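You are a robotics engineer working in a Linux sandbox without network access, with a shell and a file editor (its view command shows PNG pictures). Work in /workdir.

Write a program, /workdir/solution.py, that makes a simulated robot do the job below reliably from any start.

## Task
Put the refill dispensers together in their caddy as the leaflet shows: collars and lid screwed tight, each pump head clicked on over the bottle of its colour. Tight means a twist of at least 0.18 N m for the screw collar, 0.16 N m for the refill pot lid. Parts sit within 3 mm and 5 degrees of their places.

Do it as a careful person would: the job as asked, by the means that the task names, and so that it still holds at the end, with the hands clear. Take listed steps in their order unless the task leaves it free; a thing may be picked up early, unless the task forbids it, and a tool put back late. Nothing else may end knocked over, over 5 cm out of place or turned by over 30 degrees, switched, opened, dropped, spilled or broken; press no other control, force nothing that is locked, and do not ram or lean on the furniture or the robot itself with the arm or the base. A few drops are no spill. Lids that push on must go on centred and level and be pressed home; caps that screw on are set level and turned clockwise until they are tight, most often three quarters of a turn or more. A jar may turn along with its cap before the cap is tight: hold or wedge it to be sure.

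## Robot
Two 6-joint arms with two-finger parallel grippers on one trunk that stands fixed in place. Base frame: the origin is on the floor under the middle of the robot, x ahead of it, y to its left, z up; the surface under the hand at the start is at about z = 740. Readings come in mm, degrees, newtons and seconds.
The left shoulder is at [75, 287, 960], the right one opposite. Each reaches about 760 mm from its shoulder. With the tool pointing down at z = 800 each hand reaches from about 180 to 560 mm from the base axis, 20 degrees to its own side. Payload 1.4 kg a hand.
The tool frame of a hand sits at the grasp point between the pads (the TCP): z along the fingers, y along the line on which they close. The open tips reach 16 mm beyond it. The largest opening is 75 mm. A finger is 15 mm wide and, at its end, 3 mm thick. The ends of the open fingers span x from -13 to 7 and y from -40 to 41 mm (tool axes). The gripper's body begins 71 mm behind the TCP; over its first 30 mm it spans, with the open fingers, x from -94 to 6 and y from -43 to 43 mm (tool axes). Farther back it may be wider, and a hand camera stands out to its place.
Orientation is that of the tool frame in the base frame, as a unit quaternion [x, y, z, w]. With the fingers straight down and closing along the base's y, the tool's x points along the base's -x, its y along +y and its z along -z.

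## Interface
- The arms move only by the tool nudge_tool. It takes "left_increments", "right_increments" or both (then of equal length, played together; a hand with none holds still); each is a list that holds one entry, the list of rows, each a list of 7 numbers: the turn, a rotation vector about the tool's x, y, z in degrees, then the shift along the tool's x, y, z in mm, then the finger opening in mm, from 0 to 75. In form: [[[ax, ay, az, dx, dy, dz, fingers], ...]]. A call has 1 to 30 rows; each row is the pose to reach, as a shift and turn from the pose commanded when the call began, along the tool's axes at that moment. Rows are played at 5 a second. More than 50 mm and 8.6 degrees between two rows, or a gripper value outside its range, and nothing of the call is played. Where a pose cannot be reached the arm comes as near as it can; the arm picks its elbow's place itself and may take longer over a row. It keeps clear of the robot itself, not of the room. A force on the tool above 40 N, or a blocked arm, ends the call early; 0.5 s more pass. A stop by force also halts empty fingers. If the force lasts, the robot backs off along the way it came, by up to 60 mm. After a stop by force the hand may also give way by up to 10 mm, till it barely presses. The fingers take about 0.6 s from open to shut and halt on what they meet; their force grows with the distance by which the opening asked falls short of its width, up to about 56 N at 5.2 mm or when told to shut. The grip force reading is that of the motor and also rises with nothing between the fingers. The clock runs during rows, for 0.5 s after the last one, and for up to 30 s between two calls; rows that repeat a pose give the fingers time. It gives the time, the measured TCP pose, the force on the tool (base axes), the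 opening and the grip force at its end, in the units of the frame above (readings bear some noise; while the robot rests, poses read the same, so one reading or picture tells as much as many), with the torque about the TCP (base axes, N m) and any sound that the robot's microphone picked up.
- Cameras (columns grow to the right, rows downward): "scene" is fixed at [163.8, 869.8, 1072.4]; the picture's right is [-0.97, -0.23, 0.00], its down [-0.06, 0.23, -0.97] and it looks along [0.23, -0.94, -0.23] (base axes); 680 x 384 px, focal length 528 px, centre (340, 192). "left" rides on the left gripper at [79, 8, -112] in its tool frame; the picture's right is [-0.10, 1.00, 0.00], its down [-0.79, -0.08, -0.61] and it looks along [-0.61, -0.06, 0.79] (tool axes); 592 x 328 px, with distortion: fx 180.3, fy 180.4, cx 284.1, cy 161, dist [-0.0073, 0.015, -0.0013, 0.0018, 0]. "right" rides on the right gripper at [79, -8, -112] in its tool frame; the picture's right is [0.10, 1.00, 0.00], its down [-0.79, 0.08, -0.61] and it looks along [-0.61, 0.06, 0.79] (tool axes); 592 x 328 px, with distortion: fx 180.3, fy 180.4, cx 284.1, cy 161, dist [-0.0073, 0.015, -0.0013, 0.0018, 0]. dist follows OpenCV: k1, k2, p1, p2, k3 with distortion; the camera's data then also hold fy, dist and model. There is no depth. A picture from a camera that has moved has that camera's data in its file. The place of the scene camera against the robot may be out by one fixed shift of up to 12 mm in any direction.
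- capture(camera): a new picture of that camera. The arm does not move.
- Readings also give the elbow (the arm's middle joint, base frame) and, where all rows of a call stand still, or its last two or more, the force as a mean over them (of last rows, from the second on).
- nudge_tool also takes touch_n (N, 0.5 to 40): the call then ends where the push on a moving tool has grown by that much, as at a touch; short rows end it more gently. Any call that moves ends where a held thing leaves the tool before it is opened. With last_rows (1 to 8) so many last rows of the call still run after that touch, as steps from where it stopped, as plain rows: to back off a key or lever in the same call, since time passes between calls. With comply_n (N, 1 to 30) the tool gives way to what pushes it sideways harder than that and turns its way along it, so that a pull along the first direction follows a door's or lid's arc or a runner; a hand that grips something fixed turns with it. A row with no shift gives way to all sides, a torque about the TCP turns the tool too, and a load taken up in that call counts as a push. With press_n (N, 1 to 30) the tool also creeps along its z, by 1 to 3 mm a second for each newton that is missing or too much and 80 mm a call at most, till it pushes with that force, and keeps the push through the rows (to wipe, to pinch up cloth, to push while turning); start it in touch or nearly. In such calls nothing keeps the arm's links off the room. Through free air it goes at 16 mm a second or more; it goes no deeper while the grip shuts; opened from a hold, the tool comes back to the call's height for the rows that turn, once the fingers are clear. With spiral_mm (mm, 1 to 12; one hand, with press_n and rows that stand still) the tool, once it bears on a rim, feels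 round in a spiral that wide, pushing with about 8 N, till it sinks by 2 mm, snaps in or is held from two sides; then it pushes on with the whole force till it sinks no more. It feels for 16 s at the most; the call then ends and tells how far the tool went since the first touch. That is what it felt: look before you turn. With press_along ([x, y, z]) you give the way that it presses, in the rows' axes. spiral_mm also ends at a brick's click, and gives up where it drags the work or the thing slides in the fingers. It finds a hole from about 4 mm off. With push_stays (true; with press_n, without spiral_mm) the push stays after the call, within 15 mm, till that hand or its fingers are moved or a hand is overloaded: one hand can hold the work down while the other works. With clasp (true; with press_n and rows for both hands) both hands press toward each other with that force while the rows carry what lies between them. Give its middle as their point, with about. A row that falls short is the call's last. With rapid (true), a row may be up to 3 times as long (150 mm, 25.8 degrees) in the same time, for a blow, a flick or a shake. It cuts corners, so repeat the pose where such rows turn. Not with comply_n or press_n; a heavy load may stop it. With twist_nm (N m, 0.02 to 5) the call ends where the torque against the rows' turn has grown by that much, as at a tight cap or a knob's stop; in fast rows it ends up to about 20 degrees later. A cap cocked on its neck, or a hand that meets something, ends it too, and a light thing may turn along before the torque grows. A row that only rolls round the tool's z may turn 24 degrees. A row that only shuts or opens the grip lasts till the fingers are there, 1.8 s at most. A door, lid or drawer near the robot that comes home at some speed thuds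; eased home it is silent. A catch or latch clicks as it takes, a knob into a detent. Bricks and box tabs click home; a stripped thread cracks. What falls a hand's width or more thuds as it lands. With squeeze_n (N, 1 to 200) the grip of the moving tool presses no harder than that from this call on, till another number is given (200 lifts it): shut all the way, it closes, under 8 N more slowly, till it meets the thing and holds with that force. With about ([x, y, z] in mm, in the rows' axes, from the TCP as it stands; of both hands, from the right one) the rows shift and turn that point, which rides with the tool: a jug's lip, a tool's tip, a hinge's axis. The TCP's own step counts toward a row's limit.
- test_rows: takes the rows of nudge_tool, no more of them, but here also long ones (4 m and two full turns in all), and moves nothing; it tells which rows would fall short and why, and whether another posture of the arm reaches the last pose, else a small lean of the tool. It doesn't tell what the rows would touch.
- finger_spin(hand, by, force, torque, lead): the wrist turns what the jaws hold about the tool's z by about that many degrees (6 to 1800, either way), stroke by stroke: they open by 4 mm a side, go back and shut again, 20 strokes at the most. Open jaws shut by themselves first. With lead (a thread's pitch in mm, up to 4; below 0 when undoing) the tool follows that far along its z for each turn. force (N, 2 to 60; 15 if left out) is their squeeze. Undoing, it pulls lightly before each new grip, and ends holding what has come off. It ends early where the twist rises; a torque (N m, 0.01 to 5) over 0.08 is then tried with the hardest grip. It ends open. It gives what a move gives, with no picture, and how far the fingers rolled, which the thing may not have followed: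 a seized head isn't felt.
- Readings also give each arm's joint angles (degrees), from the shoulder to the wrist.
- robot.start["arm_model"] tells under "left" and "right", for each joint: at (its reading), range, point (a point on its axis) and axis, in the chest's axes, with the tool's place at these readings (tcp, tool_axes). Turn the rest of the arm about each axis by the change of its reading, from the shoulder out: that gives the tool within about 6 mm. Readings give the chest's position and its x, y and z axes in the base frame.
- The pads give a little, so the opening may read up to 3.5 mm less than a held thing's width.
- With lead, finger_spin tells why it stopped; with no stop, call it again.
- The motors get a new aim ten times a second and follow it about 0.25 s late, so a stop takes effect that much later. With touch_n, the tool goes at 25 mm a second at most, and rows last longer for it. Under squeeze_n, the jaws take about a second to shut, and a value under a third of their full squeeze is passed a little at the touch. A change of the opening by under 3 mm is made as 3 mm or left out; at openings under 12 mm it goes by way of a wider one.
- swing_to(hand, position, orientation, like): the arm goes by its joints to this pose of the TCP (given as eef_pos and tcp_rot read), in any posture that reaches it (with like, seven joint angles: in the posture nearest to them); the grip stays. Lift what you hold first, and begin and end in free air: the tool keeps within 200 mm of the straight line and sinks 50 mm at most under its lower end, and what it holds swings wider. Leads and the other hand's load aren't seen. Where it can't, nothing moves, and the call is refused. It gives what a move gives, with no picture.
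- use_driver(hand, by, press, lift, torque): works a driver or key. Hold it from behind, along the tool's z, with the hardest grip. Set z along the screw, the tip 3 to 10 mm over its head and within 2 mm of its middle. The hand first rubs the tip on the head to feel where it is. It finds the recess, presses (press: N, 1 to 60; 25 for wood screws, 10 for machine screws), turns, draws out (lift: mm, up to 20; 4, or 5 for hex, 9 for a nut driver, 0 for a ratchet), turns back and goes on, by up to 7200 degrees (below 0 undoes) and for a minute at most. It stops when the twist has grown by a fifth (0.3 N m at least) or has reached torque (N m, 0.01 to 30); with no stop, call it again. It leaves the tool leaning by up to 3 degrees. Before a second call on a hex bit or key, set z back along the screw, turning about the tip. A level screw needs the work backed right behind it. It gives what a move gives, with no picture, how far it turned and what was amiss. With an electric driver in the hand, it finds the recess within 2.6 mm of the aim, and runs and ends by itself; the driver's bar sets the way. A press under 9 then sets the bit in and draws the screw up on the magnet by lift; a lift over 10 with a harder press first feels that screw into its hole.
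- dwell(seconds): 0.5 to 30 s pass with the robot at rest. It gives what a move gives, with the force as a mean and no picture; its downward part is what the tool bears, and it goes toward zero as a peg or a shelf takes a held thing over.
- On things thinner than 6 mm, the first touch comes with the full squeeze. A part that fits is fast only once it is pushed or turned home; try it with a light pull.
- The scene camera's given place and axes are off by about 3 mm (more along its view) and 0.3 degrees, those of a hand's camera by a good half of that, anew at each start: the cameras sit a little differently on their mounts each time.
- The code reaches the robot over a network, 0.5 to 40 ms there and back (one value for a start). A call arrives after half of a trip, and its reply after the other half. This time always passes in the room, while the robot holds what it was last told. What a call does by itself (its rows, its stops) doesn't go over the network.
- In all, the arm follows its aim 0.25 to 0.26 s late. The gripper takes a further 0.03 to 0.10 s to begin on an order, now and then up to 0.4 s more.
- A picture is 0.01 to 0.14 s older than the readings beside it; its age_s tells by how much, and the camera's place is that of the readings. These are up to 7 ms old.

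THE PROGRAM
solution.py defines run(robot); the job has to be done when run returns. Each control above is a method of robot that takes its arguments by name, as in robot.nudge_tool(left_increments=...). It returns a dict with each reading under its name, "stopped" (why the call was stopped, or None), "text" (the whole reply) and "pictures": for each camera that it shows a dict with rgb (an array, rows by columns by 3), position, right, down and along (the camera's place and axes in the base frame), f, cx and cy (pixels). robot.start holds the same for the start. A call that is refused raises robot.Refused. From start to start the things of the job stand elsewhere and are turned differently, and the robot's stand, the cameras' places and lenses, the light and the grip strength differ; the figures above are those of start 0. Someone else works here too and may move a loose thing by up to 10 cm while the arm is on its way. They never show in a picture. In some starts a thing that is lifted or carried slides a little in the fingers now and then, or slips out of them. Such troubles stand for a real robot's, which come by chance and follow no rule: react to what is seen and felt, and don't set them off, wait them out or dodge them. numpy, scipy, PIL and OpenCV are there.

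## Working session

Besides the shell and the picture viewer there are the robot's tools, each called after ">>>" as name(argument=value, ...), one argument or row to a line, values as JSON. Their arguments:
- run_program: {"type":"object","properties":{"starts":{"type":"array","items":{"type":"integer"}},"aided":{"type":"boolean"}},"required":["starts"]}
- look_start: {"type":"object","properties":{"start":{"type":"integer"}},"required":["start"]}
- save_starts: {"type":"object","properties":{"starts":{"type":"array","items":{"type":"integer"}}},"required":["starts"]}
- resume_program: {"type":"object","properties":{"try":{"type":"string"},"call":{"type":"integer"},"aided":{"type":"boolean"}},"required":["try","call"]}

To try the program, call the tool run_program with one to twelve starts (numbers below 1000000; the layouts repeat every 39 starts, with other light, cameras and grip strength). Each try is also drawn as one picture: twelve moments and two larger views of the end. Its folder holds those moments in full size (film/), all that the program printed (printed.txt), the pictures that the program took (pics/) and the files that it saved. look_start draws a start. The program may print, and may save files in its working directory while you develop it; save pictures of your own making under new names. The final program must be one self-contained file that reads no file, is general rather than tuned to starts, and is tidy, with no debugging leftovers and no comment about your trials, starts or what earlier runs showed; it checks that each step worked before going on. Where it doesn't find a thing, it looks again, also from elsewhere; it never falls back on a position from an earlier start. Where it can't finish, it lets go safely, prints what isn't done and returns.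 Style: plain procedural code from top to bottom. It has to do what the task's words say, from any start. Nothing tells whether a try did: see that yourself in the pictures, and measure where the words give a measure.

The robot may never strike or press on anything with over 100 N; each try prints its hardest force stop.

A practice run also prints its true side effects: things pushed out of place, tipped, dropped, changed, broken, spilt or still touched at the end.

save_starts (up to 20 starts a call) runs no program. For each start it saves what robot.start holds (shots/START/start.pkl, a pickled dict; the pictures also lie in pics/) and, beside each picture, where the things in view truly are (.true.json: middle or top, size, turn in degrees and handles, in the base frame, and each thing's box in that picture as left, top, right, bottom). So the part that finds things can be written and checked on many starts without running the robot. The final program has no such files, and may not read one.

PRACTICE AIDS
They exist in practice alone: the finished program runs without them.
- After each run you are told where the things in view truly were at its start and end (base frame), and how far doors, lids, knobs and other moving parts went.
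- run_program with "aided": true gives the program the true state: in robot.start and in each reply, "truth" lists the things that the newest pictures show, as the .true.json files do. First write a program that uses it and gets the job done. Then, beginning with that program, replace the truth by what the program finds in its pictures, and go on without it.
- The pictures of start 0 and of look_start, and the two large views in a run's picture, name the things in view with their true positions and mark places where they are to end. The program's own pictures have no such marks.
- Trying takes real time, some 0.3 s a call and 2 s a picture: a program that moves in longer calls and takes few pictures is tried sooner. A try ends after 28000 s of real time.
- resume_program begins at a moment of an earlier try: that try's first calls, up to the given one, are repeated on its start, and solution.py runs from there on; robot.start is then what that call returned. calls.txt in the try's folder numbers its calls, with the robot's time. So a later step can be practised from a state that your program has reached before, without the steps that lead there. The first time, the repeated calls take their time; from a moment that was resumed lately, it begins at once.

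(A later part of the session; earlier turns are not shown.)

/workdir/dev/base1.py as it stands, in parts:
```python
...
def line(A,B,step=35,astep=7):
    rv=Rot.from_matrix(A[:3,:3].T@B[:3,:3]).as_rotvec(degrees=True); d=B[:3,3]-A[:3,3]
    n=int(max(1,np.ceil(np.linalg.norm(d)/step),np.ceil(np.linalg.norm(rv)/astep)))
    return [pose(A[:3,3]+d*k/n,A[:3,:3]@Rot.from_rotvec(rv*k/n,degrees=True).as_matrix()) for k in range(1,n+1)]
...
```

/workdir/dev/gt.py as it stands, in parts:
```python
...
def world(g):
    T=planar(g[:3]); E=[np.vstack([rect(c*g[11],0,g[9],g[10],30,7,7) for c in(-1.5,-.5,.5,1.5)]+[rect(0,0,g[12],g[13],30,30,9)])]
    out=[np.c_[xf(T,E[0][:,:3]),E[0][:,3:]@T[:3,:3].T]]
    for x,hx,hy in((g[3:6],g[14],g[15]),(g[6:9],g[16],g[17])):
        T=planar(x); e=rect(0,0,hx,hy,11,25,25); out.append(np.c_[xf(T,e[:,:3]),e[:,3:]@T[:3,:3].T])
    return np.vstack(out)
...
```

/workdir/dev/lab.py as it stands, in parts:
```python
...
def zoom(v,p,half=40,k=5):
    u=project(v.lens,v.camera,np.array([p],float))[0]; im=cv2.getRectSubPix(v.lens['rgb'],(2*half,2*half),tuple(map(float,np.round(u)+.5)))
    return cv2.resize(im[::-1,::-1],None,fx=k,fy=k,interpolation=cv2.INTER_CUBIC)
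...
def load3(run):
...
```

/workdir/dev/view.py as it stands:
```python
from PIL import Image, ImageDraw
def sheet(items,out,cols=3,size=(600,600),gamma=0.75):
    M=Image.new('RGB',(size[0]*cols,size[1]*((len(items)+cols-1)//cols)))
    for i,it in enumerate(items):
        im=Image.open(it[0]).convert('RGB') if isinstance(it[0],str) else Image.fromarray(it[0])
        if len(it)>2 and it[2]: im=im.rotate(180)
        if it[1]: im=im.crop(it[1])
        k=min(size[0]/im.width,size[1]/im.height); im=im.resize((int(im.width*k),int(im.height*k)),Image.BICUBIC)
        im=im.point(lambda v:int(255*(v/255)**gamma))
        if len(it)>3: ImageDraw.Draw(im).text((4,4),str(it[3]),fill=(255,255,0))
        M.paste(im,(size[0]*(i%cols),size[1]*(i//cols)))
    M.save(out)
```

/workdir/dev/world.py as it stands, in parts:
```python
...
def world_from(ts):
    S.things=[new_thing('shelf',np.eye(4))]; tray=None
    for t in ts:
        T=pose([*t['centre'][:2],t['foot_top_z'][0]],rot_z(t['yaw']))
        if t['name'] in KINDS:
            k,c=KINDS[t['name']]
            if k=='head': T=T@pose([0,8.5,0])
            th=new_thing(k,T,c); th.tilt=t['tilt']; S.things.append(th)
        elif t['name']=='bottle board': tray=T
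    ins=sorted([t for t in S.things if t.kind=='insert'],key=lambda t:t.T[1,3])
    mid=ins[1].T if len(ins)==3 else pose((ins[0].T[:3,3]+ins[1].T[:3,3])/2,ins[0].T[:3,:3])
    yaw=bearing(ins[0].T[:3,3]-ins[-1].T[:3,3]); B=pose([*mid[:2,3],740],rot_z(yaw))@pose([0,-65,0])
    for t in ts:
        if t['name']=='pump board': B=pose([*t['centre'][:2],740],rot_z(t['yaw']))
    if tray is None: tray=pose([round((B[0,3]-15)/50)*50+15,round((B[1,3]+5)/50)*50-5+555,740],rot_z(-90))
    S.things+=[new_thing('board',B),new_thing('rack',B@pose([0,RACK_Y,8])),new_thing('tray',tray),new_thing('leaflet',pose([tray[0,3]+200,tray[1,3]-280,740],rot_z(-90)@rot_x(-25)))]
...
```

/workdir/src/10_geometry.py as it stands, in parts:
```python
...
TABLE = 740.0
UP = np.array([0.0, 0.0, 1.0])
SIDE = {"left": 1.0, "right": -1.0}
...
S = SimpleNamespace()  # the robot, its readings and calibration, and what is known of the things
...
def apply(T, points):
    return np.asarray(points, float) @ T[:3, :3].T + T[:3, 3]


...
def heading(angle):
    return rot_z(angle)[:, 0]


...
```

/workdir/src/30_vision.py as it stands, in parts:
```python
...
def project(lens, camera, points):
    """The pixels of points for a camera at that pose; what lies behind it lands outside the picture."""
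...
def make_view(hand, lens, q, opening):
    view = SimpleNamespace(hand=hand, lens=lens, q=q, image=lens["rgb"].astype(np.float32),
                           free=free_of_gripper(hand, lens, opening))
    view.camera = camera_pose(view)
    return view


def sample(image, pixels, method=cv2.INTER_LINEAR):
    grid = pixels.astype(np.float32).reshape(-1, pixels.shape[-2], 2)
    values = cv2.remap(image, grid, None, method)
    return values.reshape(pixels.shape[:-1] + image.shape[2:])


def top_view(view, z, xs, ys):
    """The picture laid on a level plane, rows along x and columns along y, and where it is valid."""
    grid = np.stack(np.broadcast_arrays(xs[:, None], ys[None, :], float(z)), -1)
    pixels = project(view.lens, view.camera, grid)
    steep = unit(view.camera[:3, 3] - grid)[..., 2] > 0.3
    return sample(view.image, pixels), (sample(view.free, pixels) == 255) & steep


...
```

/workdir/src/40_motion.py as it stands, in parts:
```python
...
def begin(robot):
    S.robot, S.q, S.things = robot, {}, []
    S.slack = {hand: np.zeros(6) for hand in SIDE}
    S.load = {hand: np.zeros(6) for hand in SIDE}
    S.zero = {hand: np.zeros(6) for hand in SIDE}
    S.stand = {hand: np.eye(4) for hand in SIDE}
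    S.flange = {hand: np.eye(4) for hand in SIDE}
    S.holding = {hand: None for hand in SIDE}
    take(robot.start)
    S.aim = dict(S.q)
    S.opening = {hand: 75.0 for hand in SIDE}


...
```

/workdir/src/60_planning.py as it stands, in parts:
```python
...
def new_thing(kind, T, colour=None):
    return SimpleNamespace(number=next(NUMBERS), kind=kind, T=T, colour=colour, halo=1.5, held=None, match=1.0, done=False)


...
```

View /workdir/tmp/a.png

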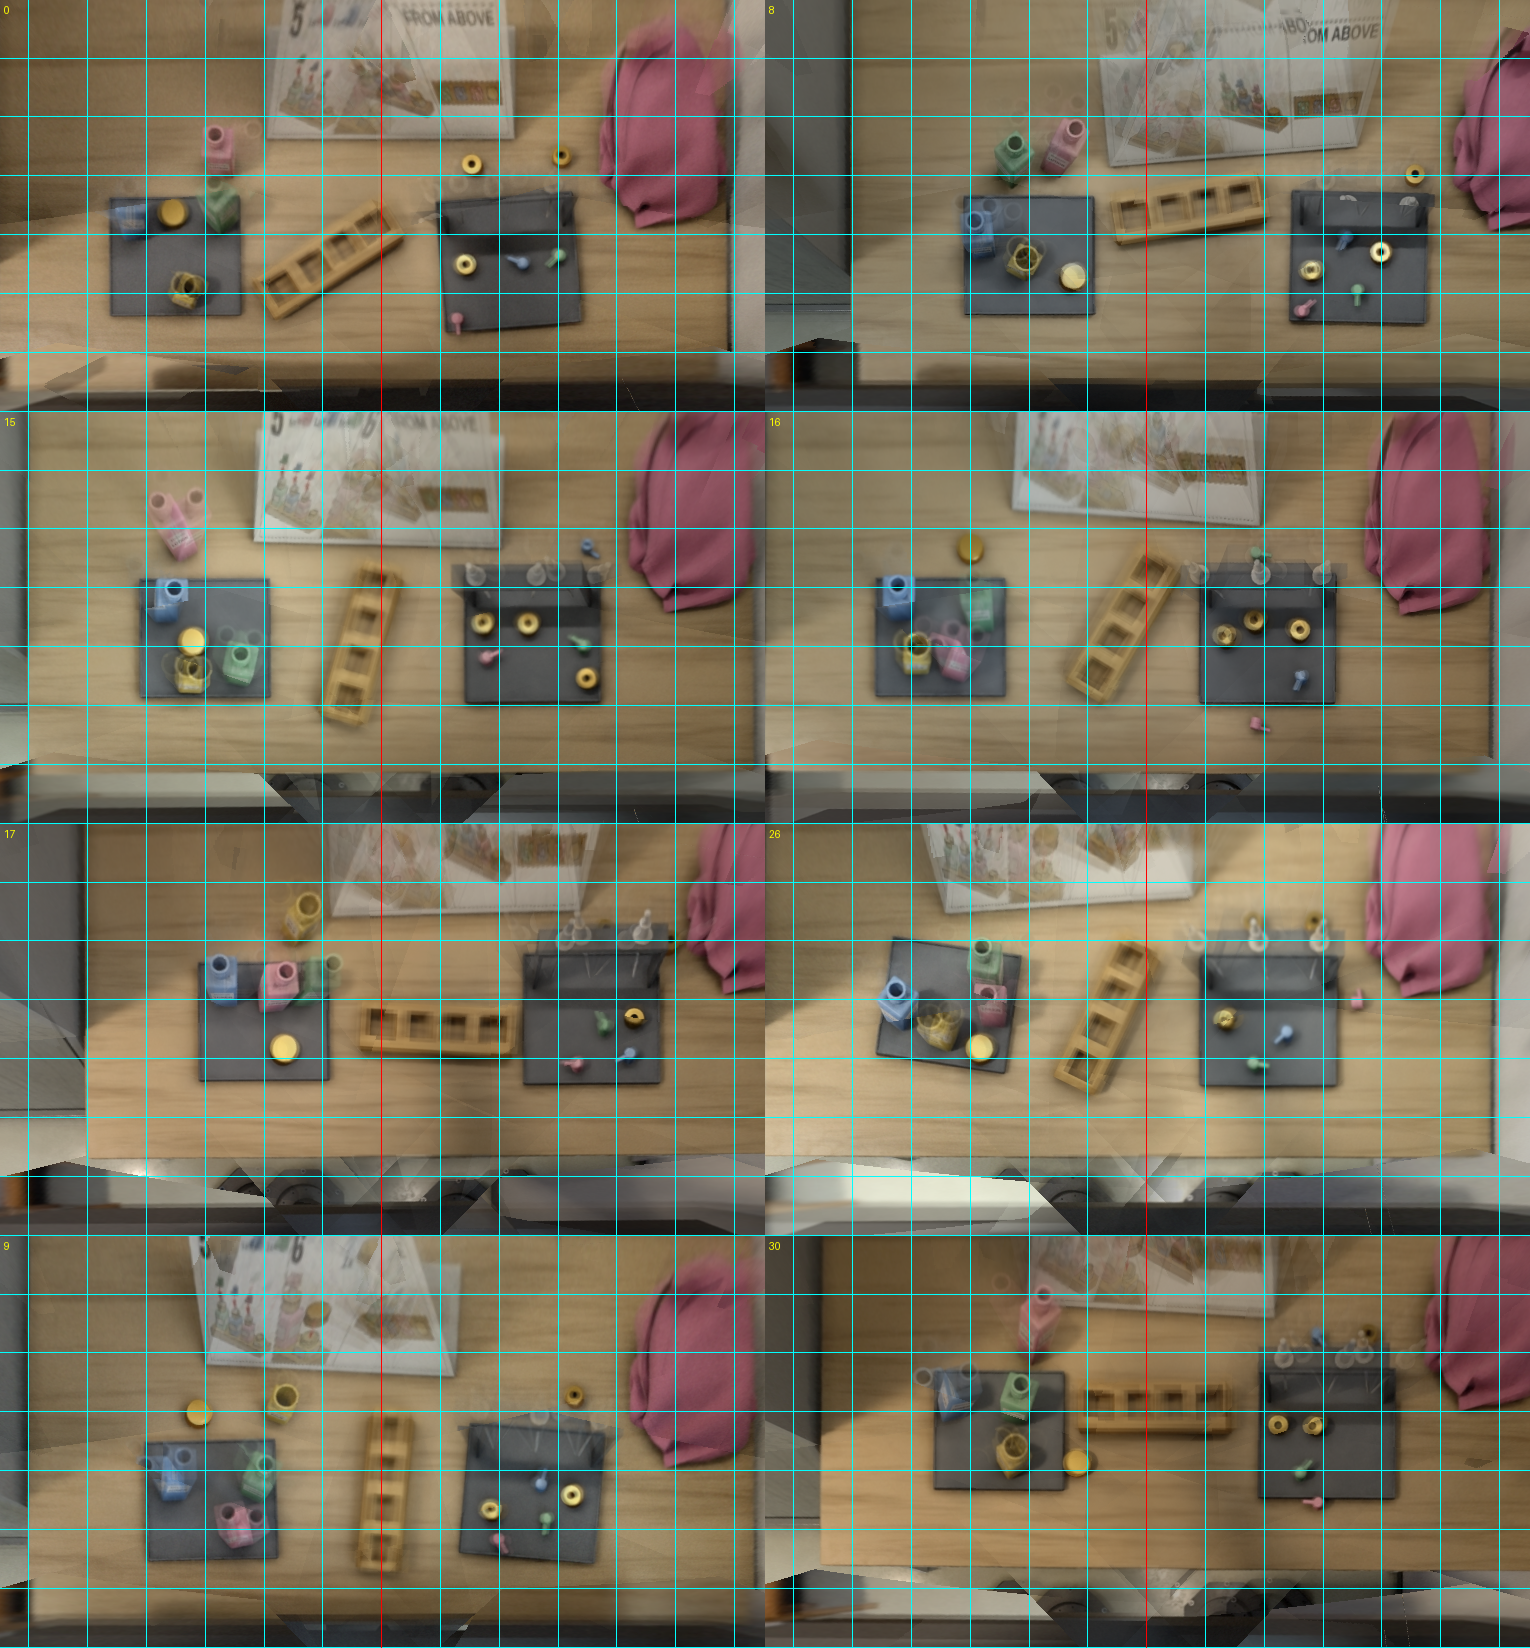

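```bash
cd /workdir; export OMP_NUM_THREADS=1 OPENBLAS_NUM_THREADS=1; cat > tmp/cs.py <<'E'
exec(open('/workdir/dev/lab.py').read()); exec(open('/workdir/dev/world.py').read())
def chroma(im):
    L=np.log(im+4.0); return np.stack([L[...,0]-L[...,1],L[...,2]-L[...,1],L[...,1]],-1)
ims=[]
for n in (0,2,4,6,8,9,10,15,16,17,26,30):
    D,V=load3(f'022_start{n}'); world_from([t for L in D['truth'].values() for t in L])
    im=np.full((400,400,3),255,np.uint8); wood={}
    for h in SIDE:
        px=[]
        for v in V:
            if v.hand==h:
                t,ok=top_view(v,740,np.arange(260,560,8.),np.arange(-450,450,8.)); c=chroma(t[ok]); px.append(c[(c[:,1]<-.2)&(c[:,0]>.08)])
        wood[h]=np.median(np.vstack(px),0)
    def dots(c,col):
        for a,b,_ in c[::max(1,len(c)//500)]: cv2.circle(im,(int(200+a*200),int(130-b*150)),0,col,-1)
    for g in np.arange(-2,2,.2): cv2.line(im,(int(200+g*200),0),(int(200+g*200),400),(225,)*3); cv2.line(im,(0,int(130-g*150)),(400,int(130-g*150)),(225,)*3)
    col=dict(caddy=(120,60,0),lid=(255,0,0),collar=(255,140,0),pot=(190,190,0),green=(0,160,0),blue=(0,0,255),pink=(255,0,255),board=(0,0,0),tray=(0,0,0),head=(0,200,200),wood=(120,120,120))
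    for th in S.things+[new_thing('wood',np.eye(4))]:
        k=th.colour if th.kind=='bottle' else th.kind
        if k not in col: continue
        P={'bottle':[(x,y,79) for x in(-14,14) for y in(-14,14)]+[(0,0,25),(0,0,70)],'pot':[(0,0,10),(0,0,45)],'lid':[(x,y,16) for x in(-9,9) for y in(-9,9)],'collar':[10*heading(a)+14*UP for a in range(0,360,60)],'head':[(0,0,10)],'caddy':[(x,y,30) for x in range(-100,100,20) for y in(-29,29)],'board':[(x,y,8) for x in(-90,90,0) for y in(-90,-40)],'tray':[(x,y,8) for x in(-90,90) for y in(-90,90)],'wood':[(x,y,740) for x in(260,) for y in range(-500,500,20)]}[th.kind]
        cs=[]
        for v in V:
            p=project(v.lens,v.camera,apply(th.T,P)); ok=sample(v.free,p)==255
            if np.linalg.norm(v.camera[:3,3]-apply(th.T,P)[0])<450: cs.append(chroma(sample(cv2.blur(v.image,(2,2)),p)[ok])-wood[v.hand])
        if cs: dots(np.vstack(cs),col[k])
    ims.append((cv2.erode(im,np.ones((2,2))),None,False,n)); print(n,wood)
sheet(ims,'/workdir/tmp/a.png',4,(400,400),1)
E
python3 tmp/cs.py
```

```text
Traceback (most recent call last):
  File "/workdir/tmp/cs.py", line 6, in <module>
    D,V=load3(f'022_start{n}'); world_from([t for L in D['truth'].values() for t in L])
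                                ~~~~~~~~~~^^^^^^^^^^^^^^^^^^^^^^^^^^^^^^^^^^^^^^^^^^^^^
  File "<string>", line 5, in world_from
KeyError: 'foot_top_z'
```

View /workdir/tmp/a.png

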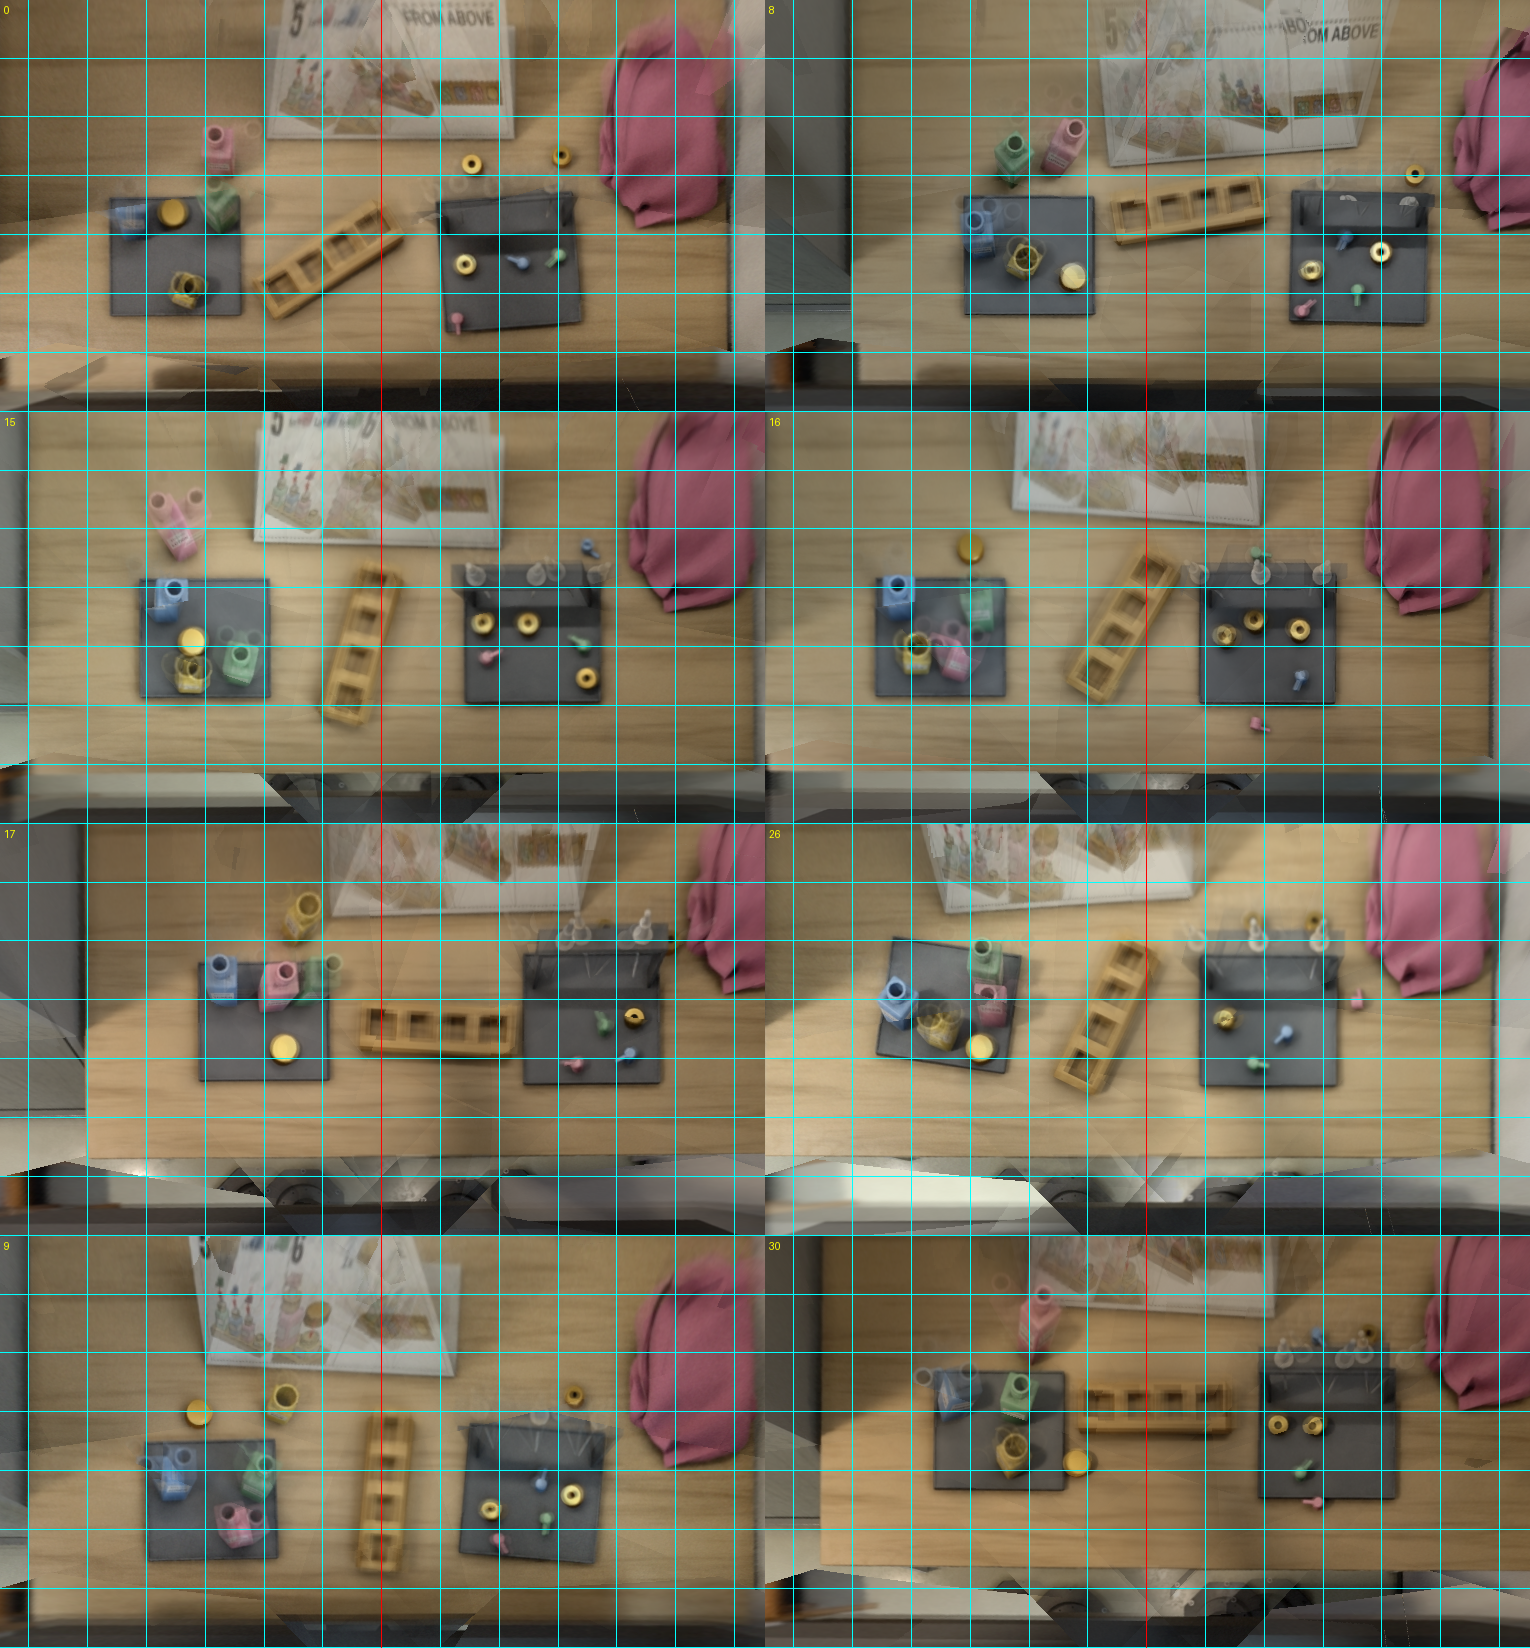

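```bash
cd /workdir; rm -f tmp/a.png; export OMP_NUM_THREADS=1 OPENBLAS_NUM_THREADS=1; sed -i "s/^    for t in ts:\$/    for t in [t for t in ts if 'foot_top_z' in t]:/" dev/world.py; python3 tmp/cs.py
```

```text
0 {'left': array([ 0.19, -0.32,  4.8 ], dtype=float32), 'right': array([ 0.2 , -0.34,  4.8 ], dtype=float32)}
2 {'left': array([ 0.22, -0.3 ,  4.75], dtype=float32), 'right': array([ 0.2 , -0.31,  4.48], dtype=float32)}
4 {'left': array([ 0.16, -0.32,  4.86], dtype=float32), 'right': array([ 0.14, -0.31,  4.7 ], dtype=float32)}
6 {'left': array([ 0.11, -0.25,  4.81], dtype=float32), 'right': array([ 0.1 , -0.27,  4.73], dtype=float32)}
8 {'left': array([ 0.13, -0.28,  4.77], dtype=float32), 'right': array([ 0.16, -0.31,  4.7 ], dtype=float32)}
9 {'left': array([ 0.17, -0.32,  4.8 ], dtype=float32), 'right': array([ 0.15, -0.33,  4.87], dtype=float32)}
10 {'left': array([ 0.14, -0.29,  4.84], dtype=float32), 'right': array([ 0.12, -0.3 ,  4.89], dtype=float32)}
15 {'left': array([ 0.14, -0.31,  4.91], dtype=float32), 'right': array([ 0.16, -0.31,  4.84], dtype=float32)}
16 {'left': array([ 0.12, -0.28,  4.77], dtype=float32), 'right': array([ 0.16, -0.29,  4.83], dtype=float32)}
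17 {'left': array([ 0.22, -0.37,  4.77], dtype=float32), 'right': array([ 0.19, -0.33,  4.68], dtype=float32)}
26 {'left': array([ 0.15, -0.31,  4.9 ], dtype=float32), 'right': array([ 0.14, -0.3 ,  5.01], dtype=float32)}
30 {'left': array([ 0.24, -0.45,  4.63], dtype=float32), 'right': array([ 0.22, -0.4 ,  4.52], dtype=float32)}
```

View /workdir/tmp/a.png

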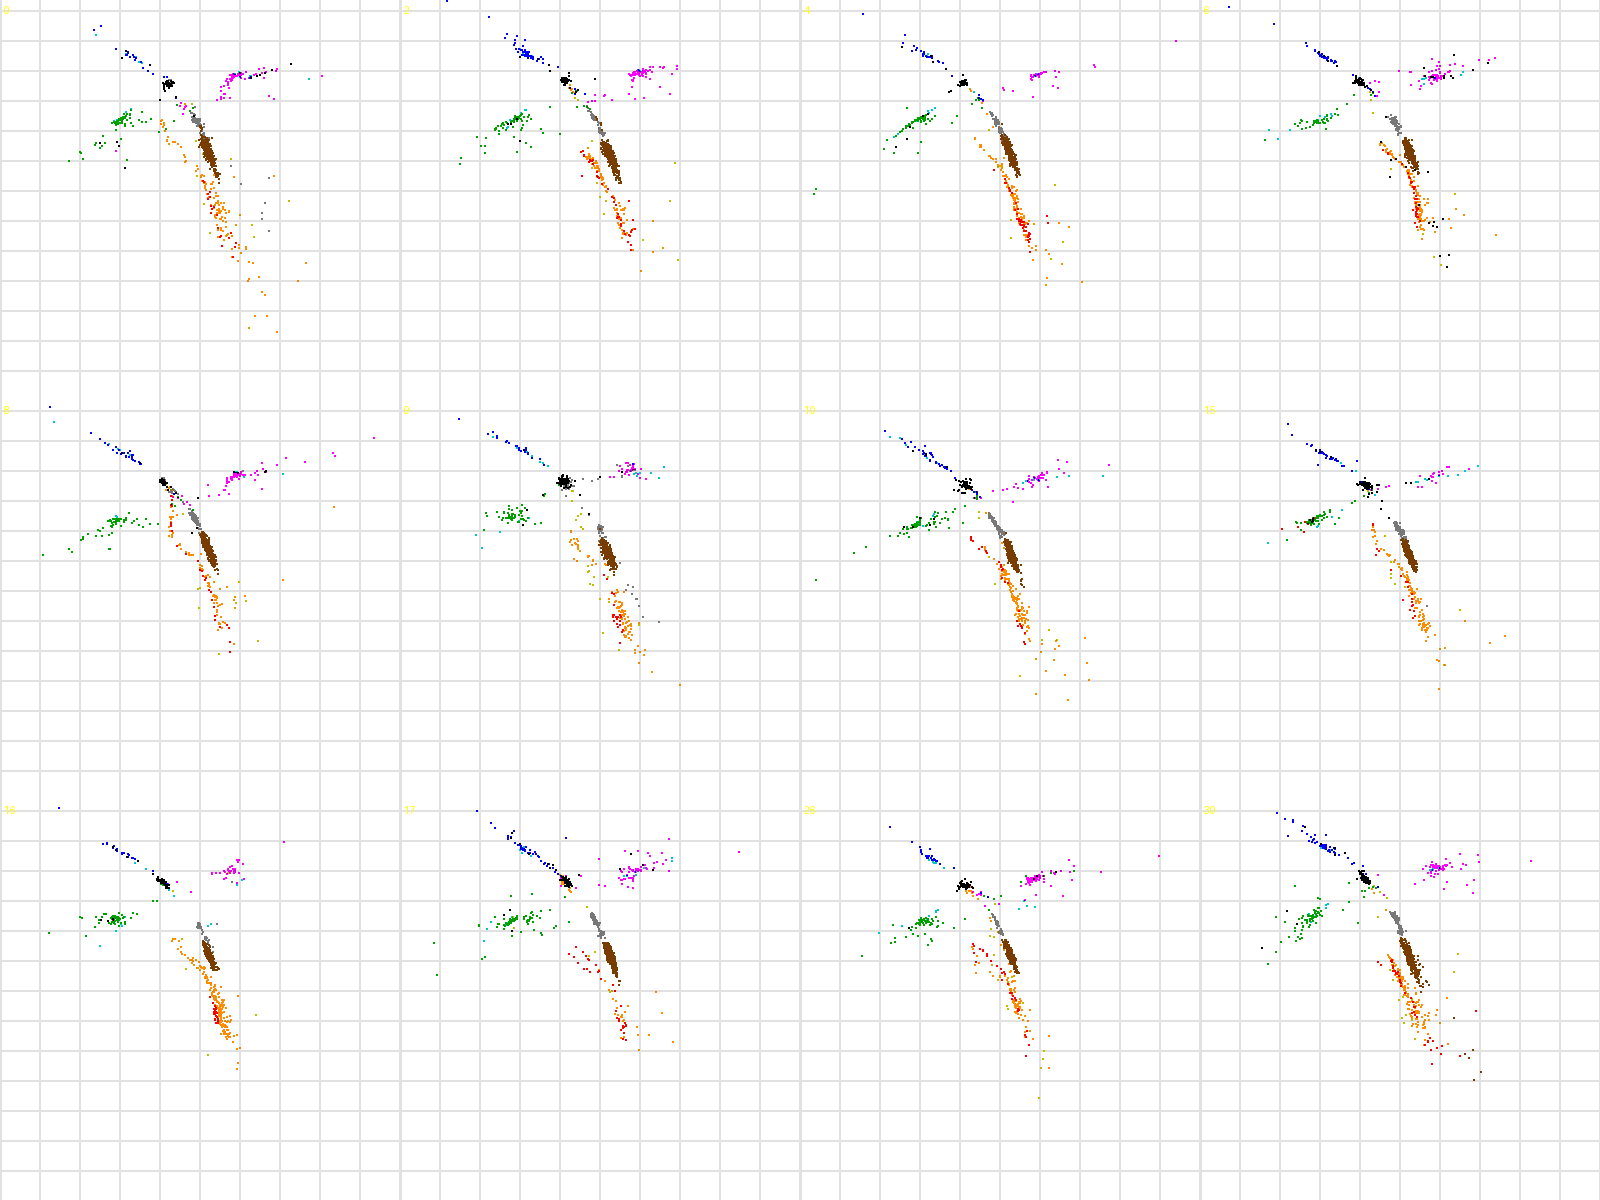

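```bash
cd /workdir; rm -f tmp/a.png; export OMP_NUM_THREADS=1 OPENBLAS_NUM_THREADS=1; cat > src/35_colours.py <<'E'
# ---------------------------------------------------------------- colours

def tints(image):
    """Red against green, blue against green, and brightness, on a logarithmic scale."""
    light = np.log(image + 4.0)
    return np.stack([light[..., 0] - light[..., 1], light[..., 2] - light[..., 1], light[..., 1]], -1)


def learn_wood(views):
    """Notes the tint of the table in each camera; all colours are told against it."""
    for hand in SIDE:
        tops = [top_view(view, TABLE, np.arange(260, 560, 8.0), np.arange(-450, 450, 8.0)) for view in views if view.hand == hand]
        pixels = tints(np.vstack([image[valid] for image, valid in tops]))
        warmth = pixels[:, 0] - pixels[:, 1]
        S.wood[hand] = np.median(pixels[np.abs(warmth - np.percentile(warmth, 60)) < 0.15], 0)


def colours(view):
    """A mask of the picture for each colour."""
    if view.masks is None:
        red, blue, light = np.moveaxis(tints(cv2.GaussianBlur(view.image, (0, 0), 0.7)) - S.wood[view.hand], -1, 0)
        neutral = (np.abs(red + 0.16) < 0.11) & (np.abs(blue - 0.31) < 0.14)
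        masks = {"green": (red < -0.26) & (blue < 0.24) & (red + 0.4 * blue < -0.22),
                 "blue": (blue - red > 0.68) & (red < -0.24) & (blue > 0.36),
                 "pink": (red > 0.04) & (blue > 0.2),
                 "gold": (red > -0.25) & ((blue < -0.26) | ((light > 0.3) & (blue < 0.16) & (red + 0.4 * blue < -0.06))),
                 "grey": neutral & (light < -0.15), "white": neutral & (light >= -0.15)}
        view.masks = {name: mask & (light > -2.3) & (view.free > 0) for name, mask in masks.items()}
    return view.masks
E
sed -i 's/image=lens\["rgb"\].astype(np.float32),$/image=lens["rgb"].astype(np.float32), masks=None,/' src/30_vision.py
sed -i 's/S.robot, S.q, S.things = robot, {}, \[\]/S.robot, S.q, S.wood, S.things = robot, {}, {}, []/' src/40_motion.py
cat >> dev/lab.py <<'E'
S.wood={}
def classes(v):
    im=np.zeros(v.image.shape,np.uint8)
    for k,c in dict(green=(0,200,0),blue=(0,90,255),pink=(255,0,200),gold=(255,200,0),grey=(70,70,70),white=(255,255,255)).items(): im[colours(v)[k]]=c
    return im
E
cat > tmp/c.py <<'E'
exec(open('/workdir/dev/lab.py').read())
it=[]
for n,ks in ((0,(2,9)),(6,(2,10)),(17,(3,8)),(26,(1,10)),(30,(2,9))):
    D,V=load3(f'022_start{n}'); learn_wood(V); print(S.wood)
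    for k in ks: it+=[(V[k].lens['rgb'],(60,40,540,328),True,n),(classes(V[k]),(60,40,540,328),True,k)]
sheet(it,'/workdir/tmp/a.png',4,(440,264),.9)
E
python3 tmp/c.py
```

```text
{'left': array([ 0.18, -0.31,  4.81], dtype=float32), 'right': array([ 0.19, -0.33,  4.82], dtype=float32)}
{'left': array([ 0.1 , -0.23,  4.84], dtype=float32), 'right': array([ 0.08, -0.23,  4.82], dtype=float32)}
{'left': array([ 0.21, -0.35,  4.8 ], dtype=float32), 'right': array([ 0.18, -0.31,  4.74], dtype=float32)}
{'left': array([ 0.14, -0.3 ,  4.9 ], dtype=float32), 'right': array([ 0.14, -0.28,  5.05], dtype=float32)}
{'left': array([ 0.23, -0.43,  4.67], dtype=float32), 'right': array([ 0.21, -0.37,  4.62], dtype=float32)}
```

View /workdir/tmp/a.png

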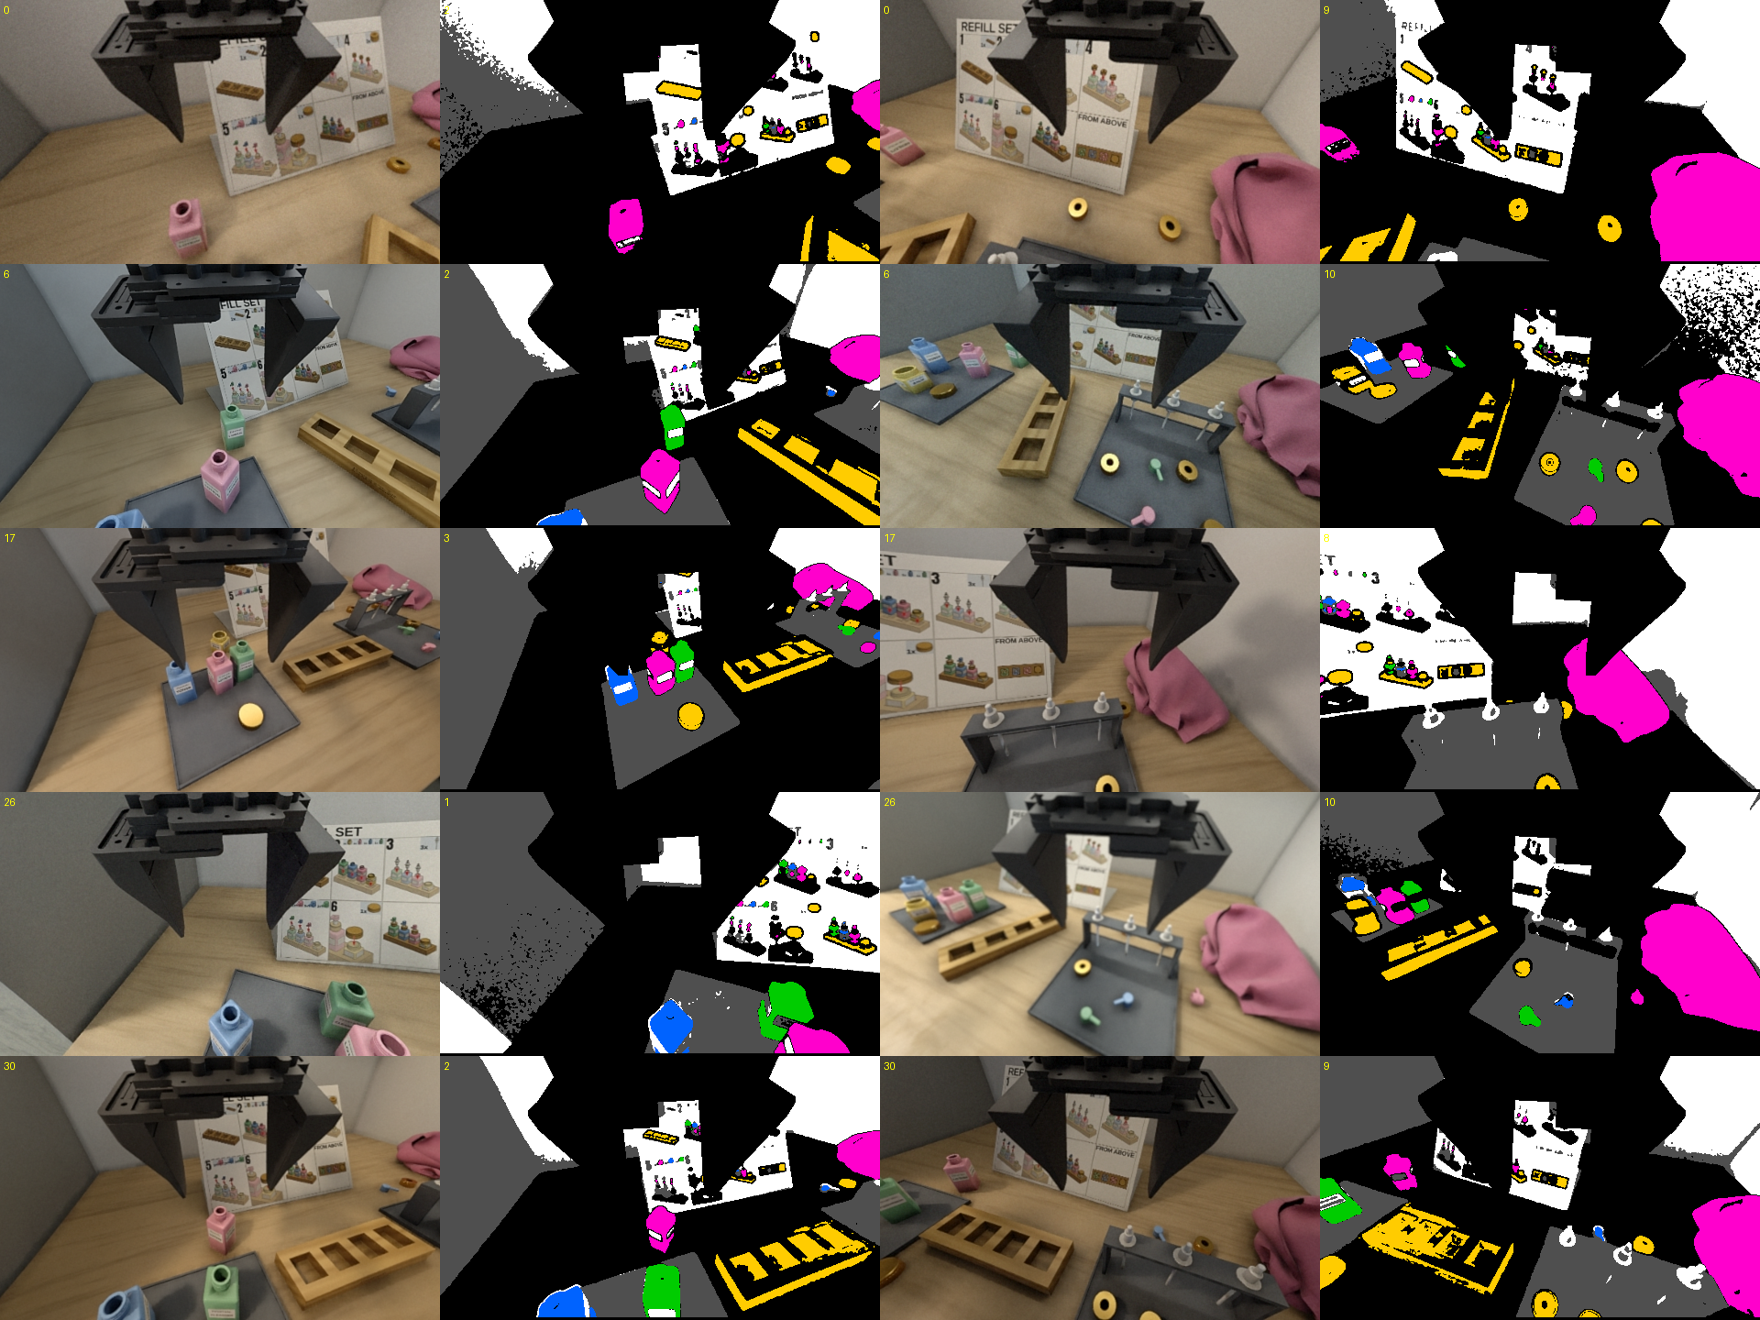

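```bash
cd /workdir; rm -f tmp/a.png; export OMP_NUM_THREADS=1 OPENBLAS_NUM_THREADS=1; cat > tmp/c.py <<'E'
exec(open('/workdir/dev/lab.py').read())
it=[]
for n in (15,16,26):
    D,V=load3(f'022_start{n}'); t=[t for t in D['truth']['pump head'] if t['tilt']>20][0]; print(t); p=np.array(t['centre'])
    vs=[v for v in V if sample(v.free,project(v.lens,v.camera,p[None]))[0]==255]; vs.sort(key=lambda v:np.linalg.norm(v.camera[:3,3]-p))
    for v in (vs*6)[:6]: it.append((zoom(v,p,20,7),None,False,f'{n} {v.n} {v.camera[:3,3]-p}'))
sheet(it,'/workdir/tmp/a.png',6,(280,280),.8)
E
python3 tmp/c.py
```

```text
{'name': 'pump head', 'centre': [561.0, -354.0, 749.0], 'size': [18.0, 35.0, 18.0], 'yaw': 144.0, 'tilt': 180, 'foot_top_z': [740.0, 758.0]}
{'name': 'pump head', 'centre': [267.0, -195.0, 747.0], 'size': [18.0, 35.0, 18.0], 'yaw': -103.0, 'tilt': 90, 'foot_top_z': [734.0, 760.0]}
{'name': 'pump head', 'centre': [503.0, -353.0, 747.0], 'size': [18.0, 35.0, 18.0], 'yaw': 6.0, 'tilt': 90, 'foot_top_z': [734.0, 760.0]}
```

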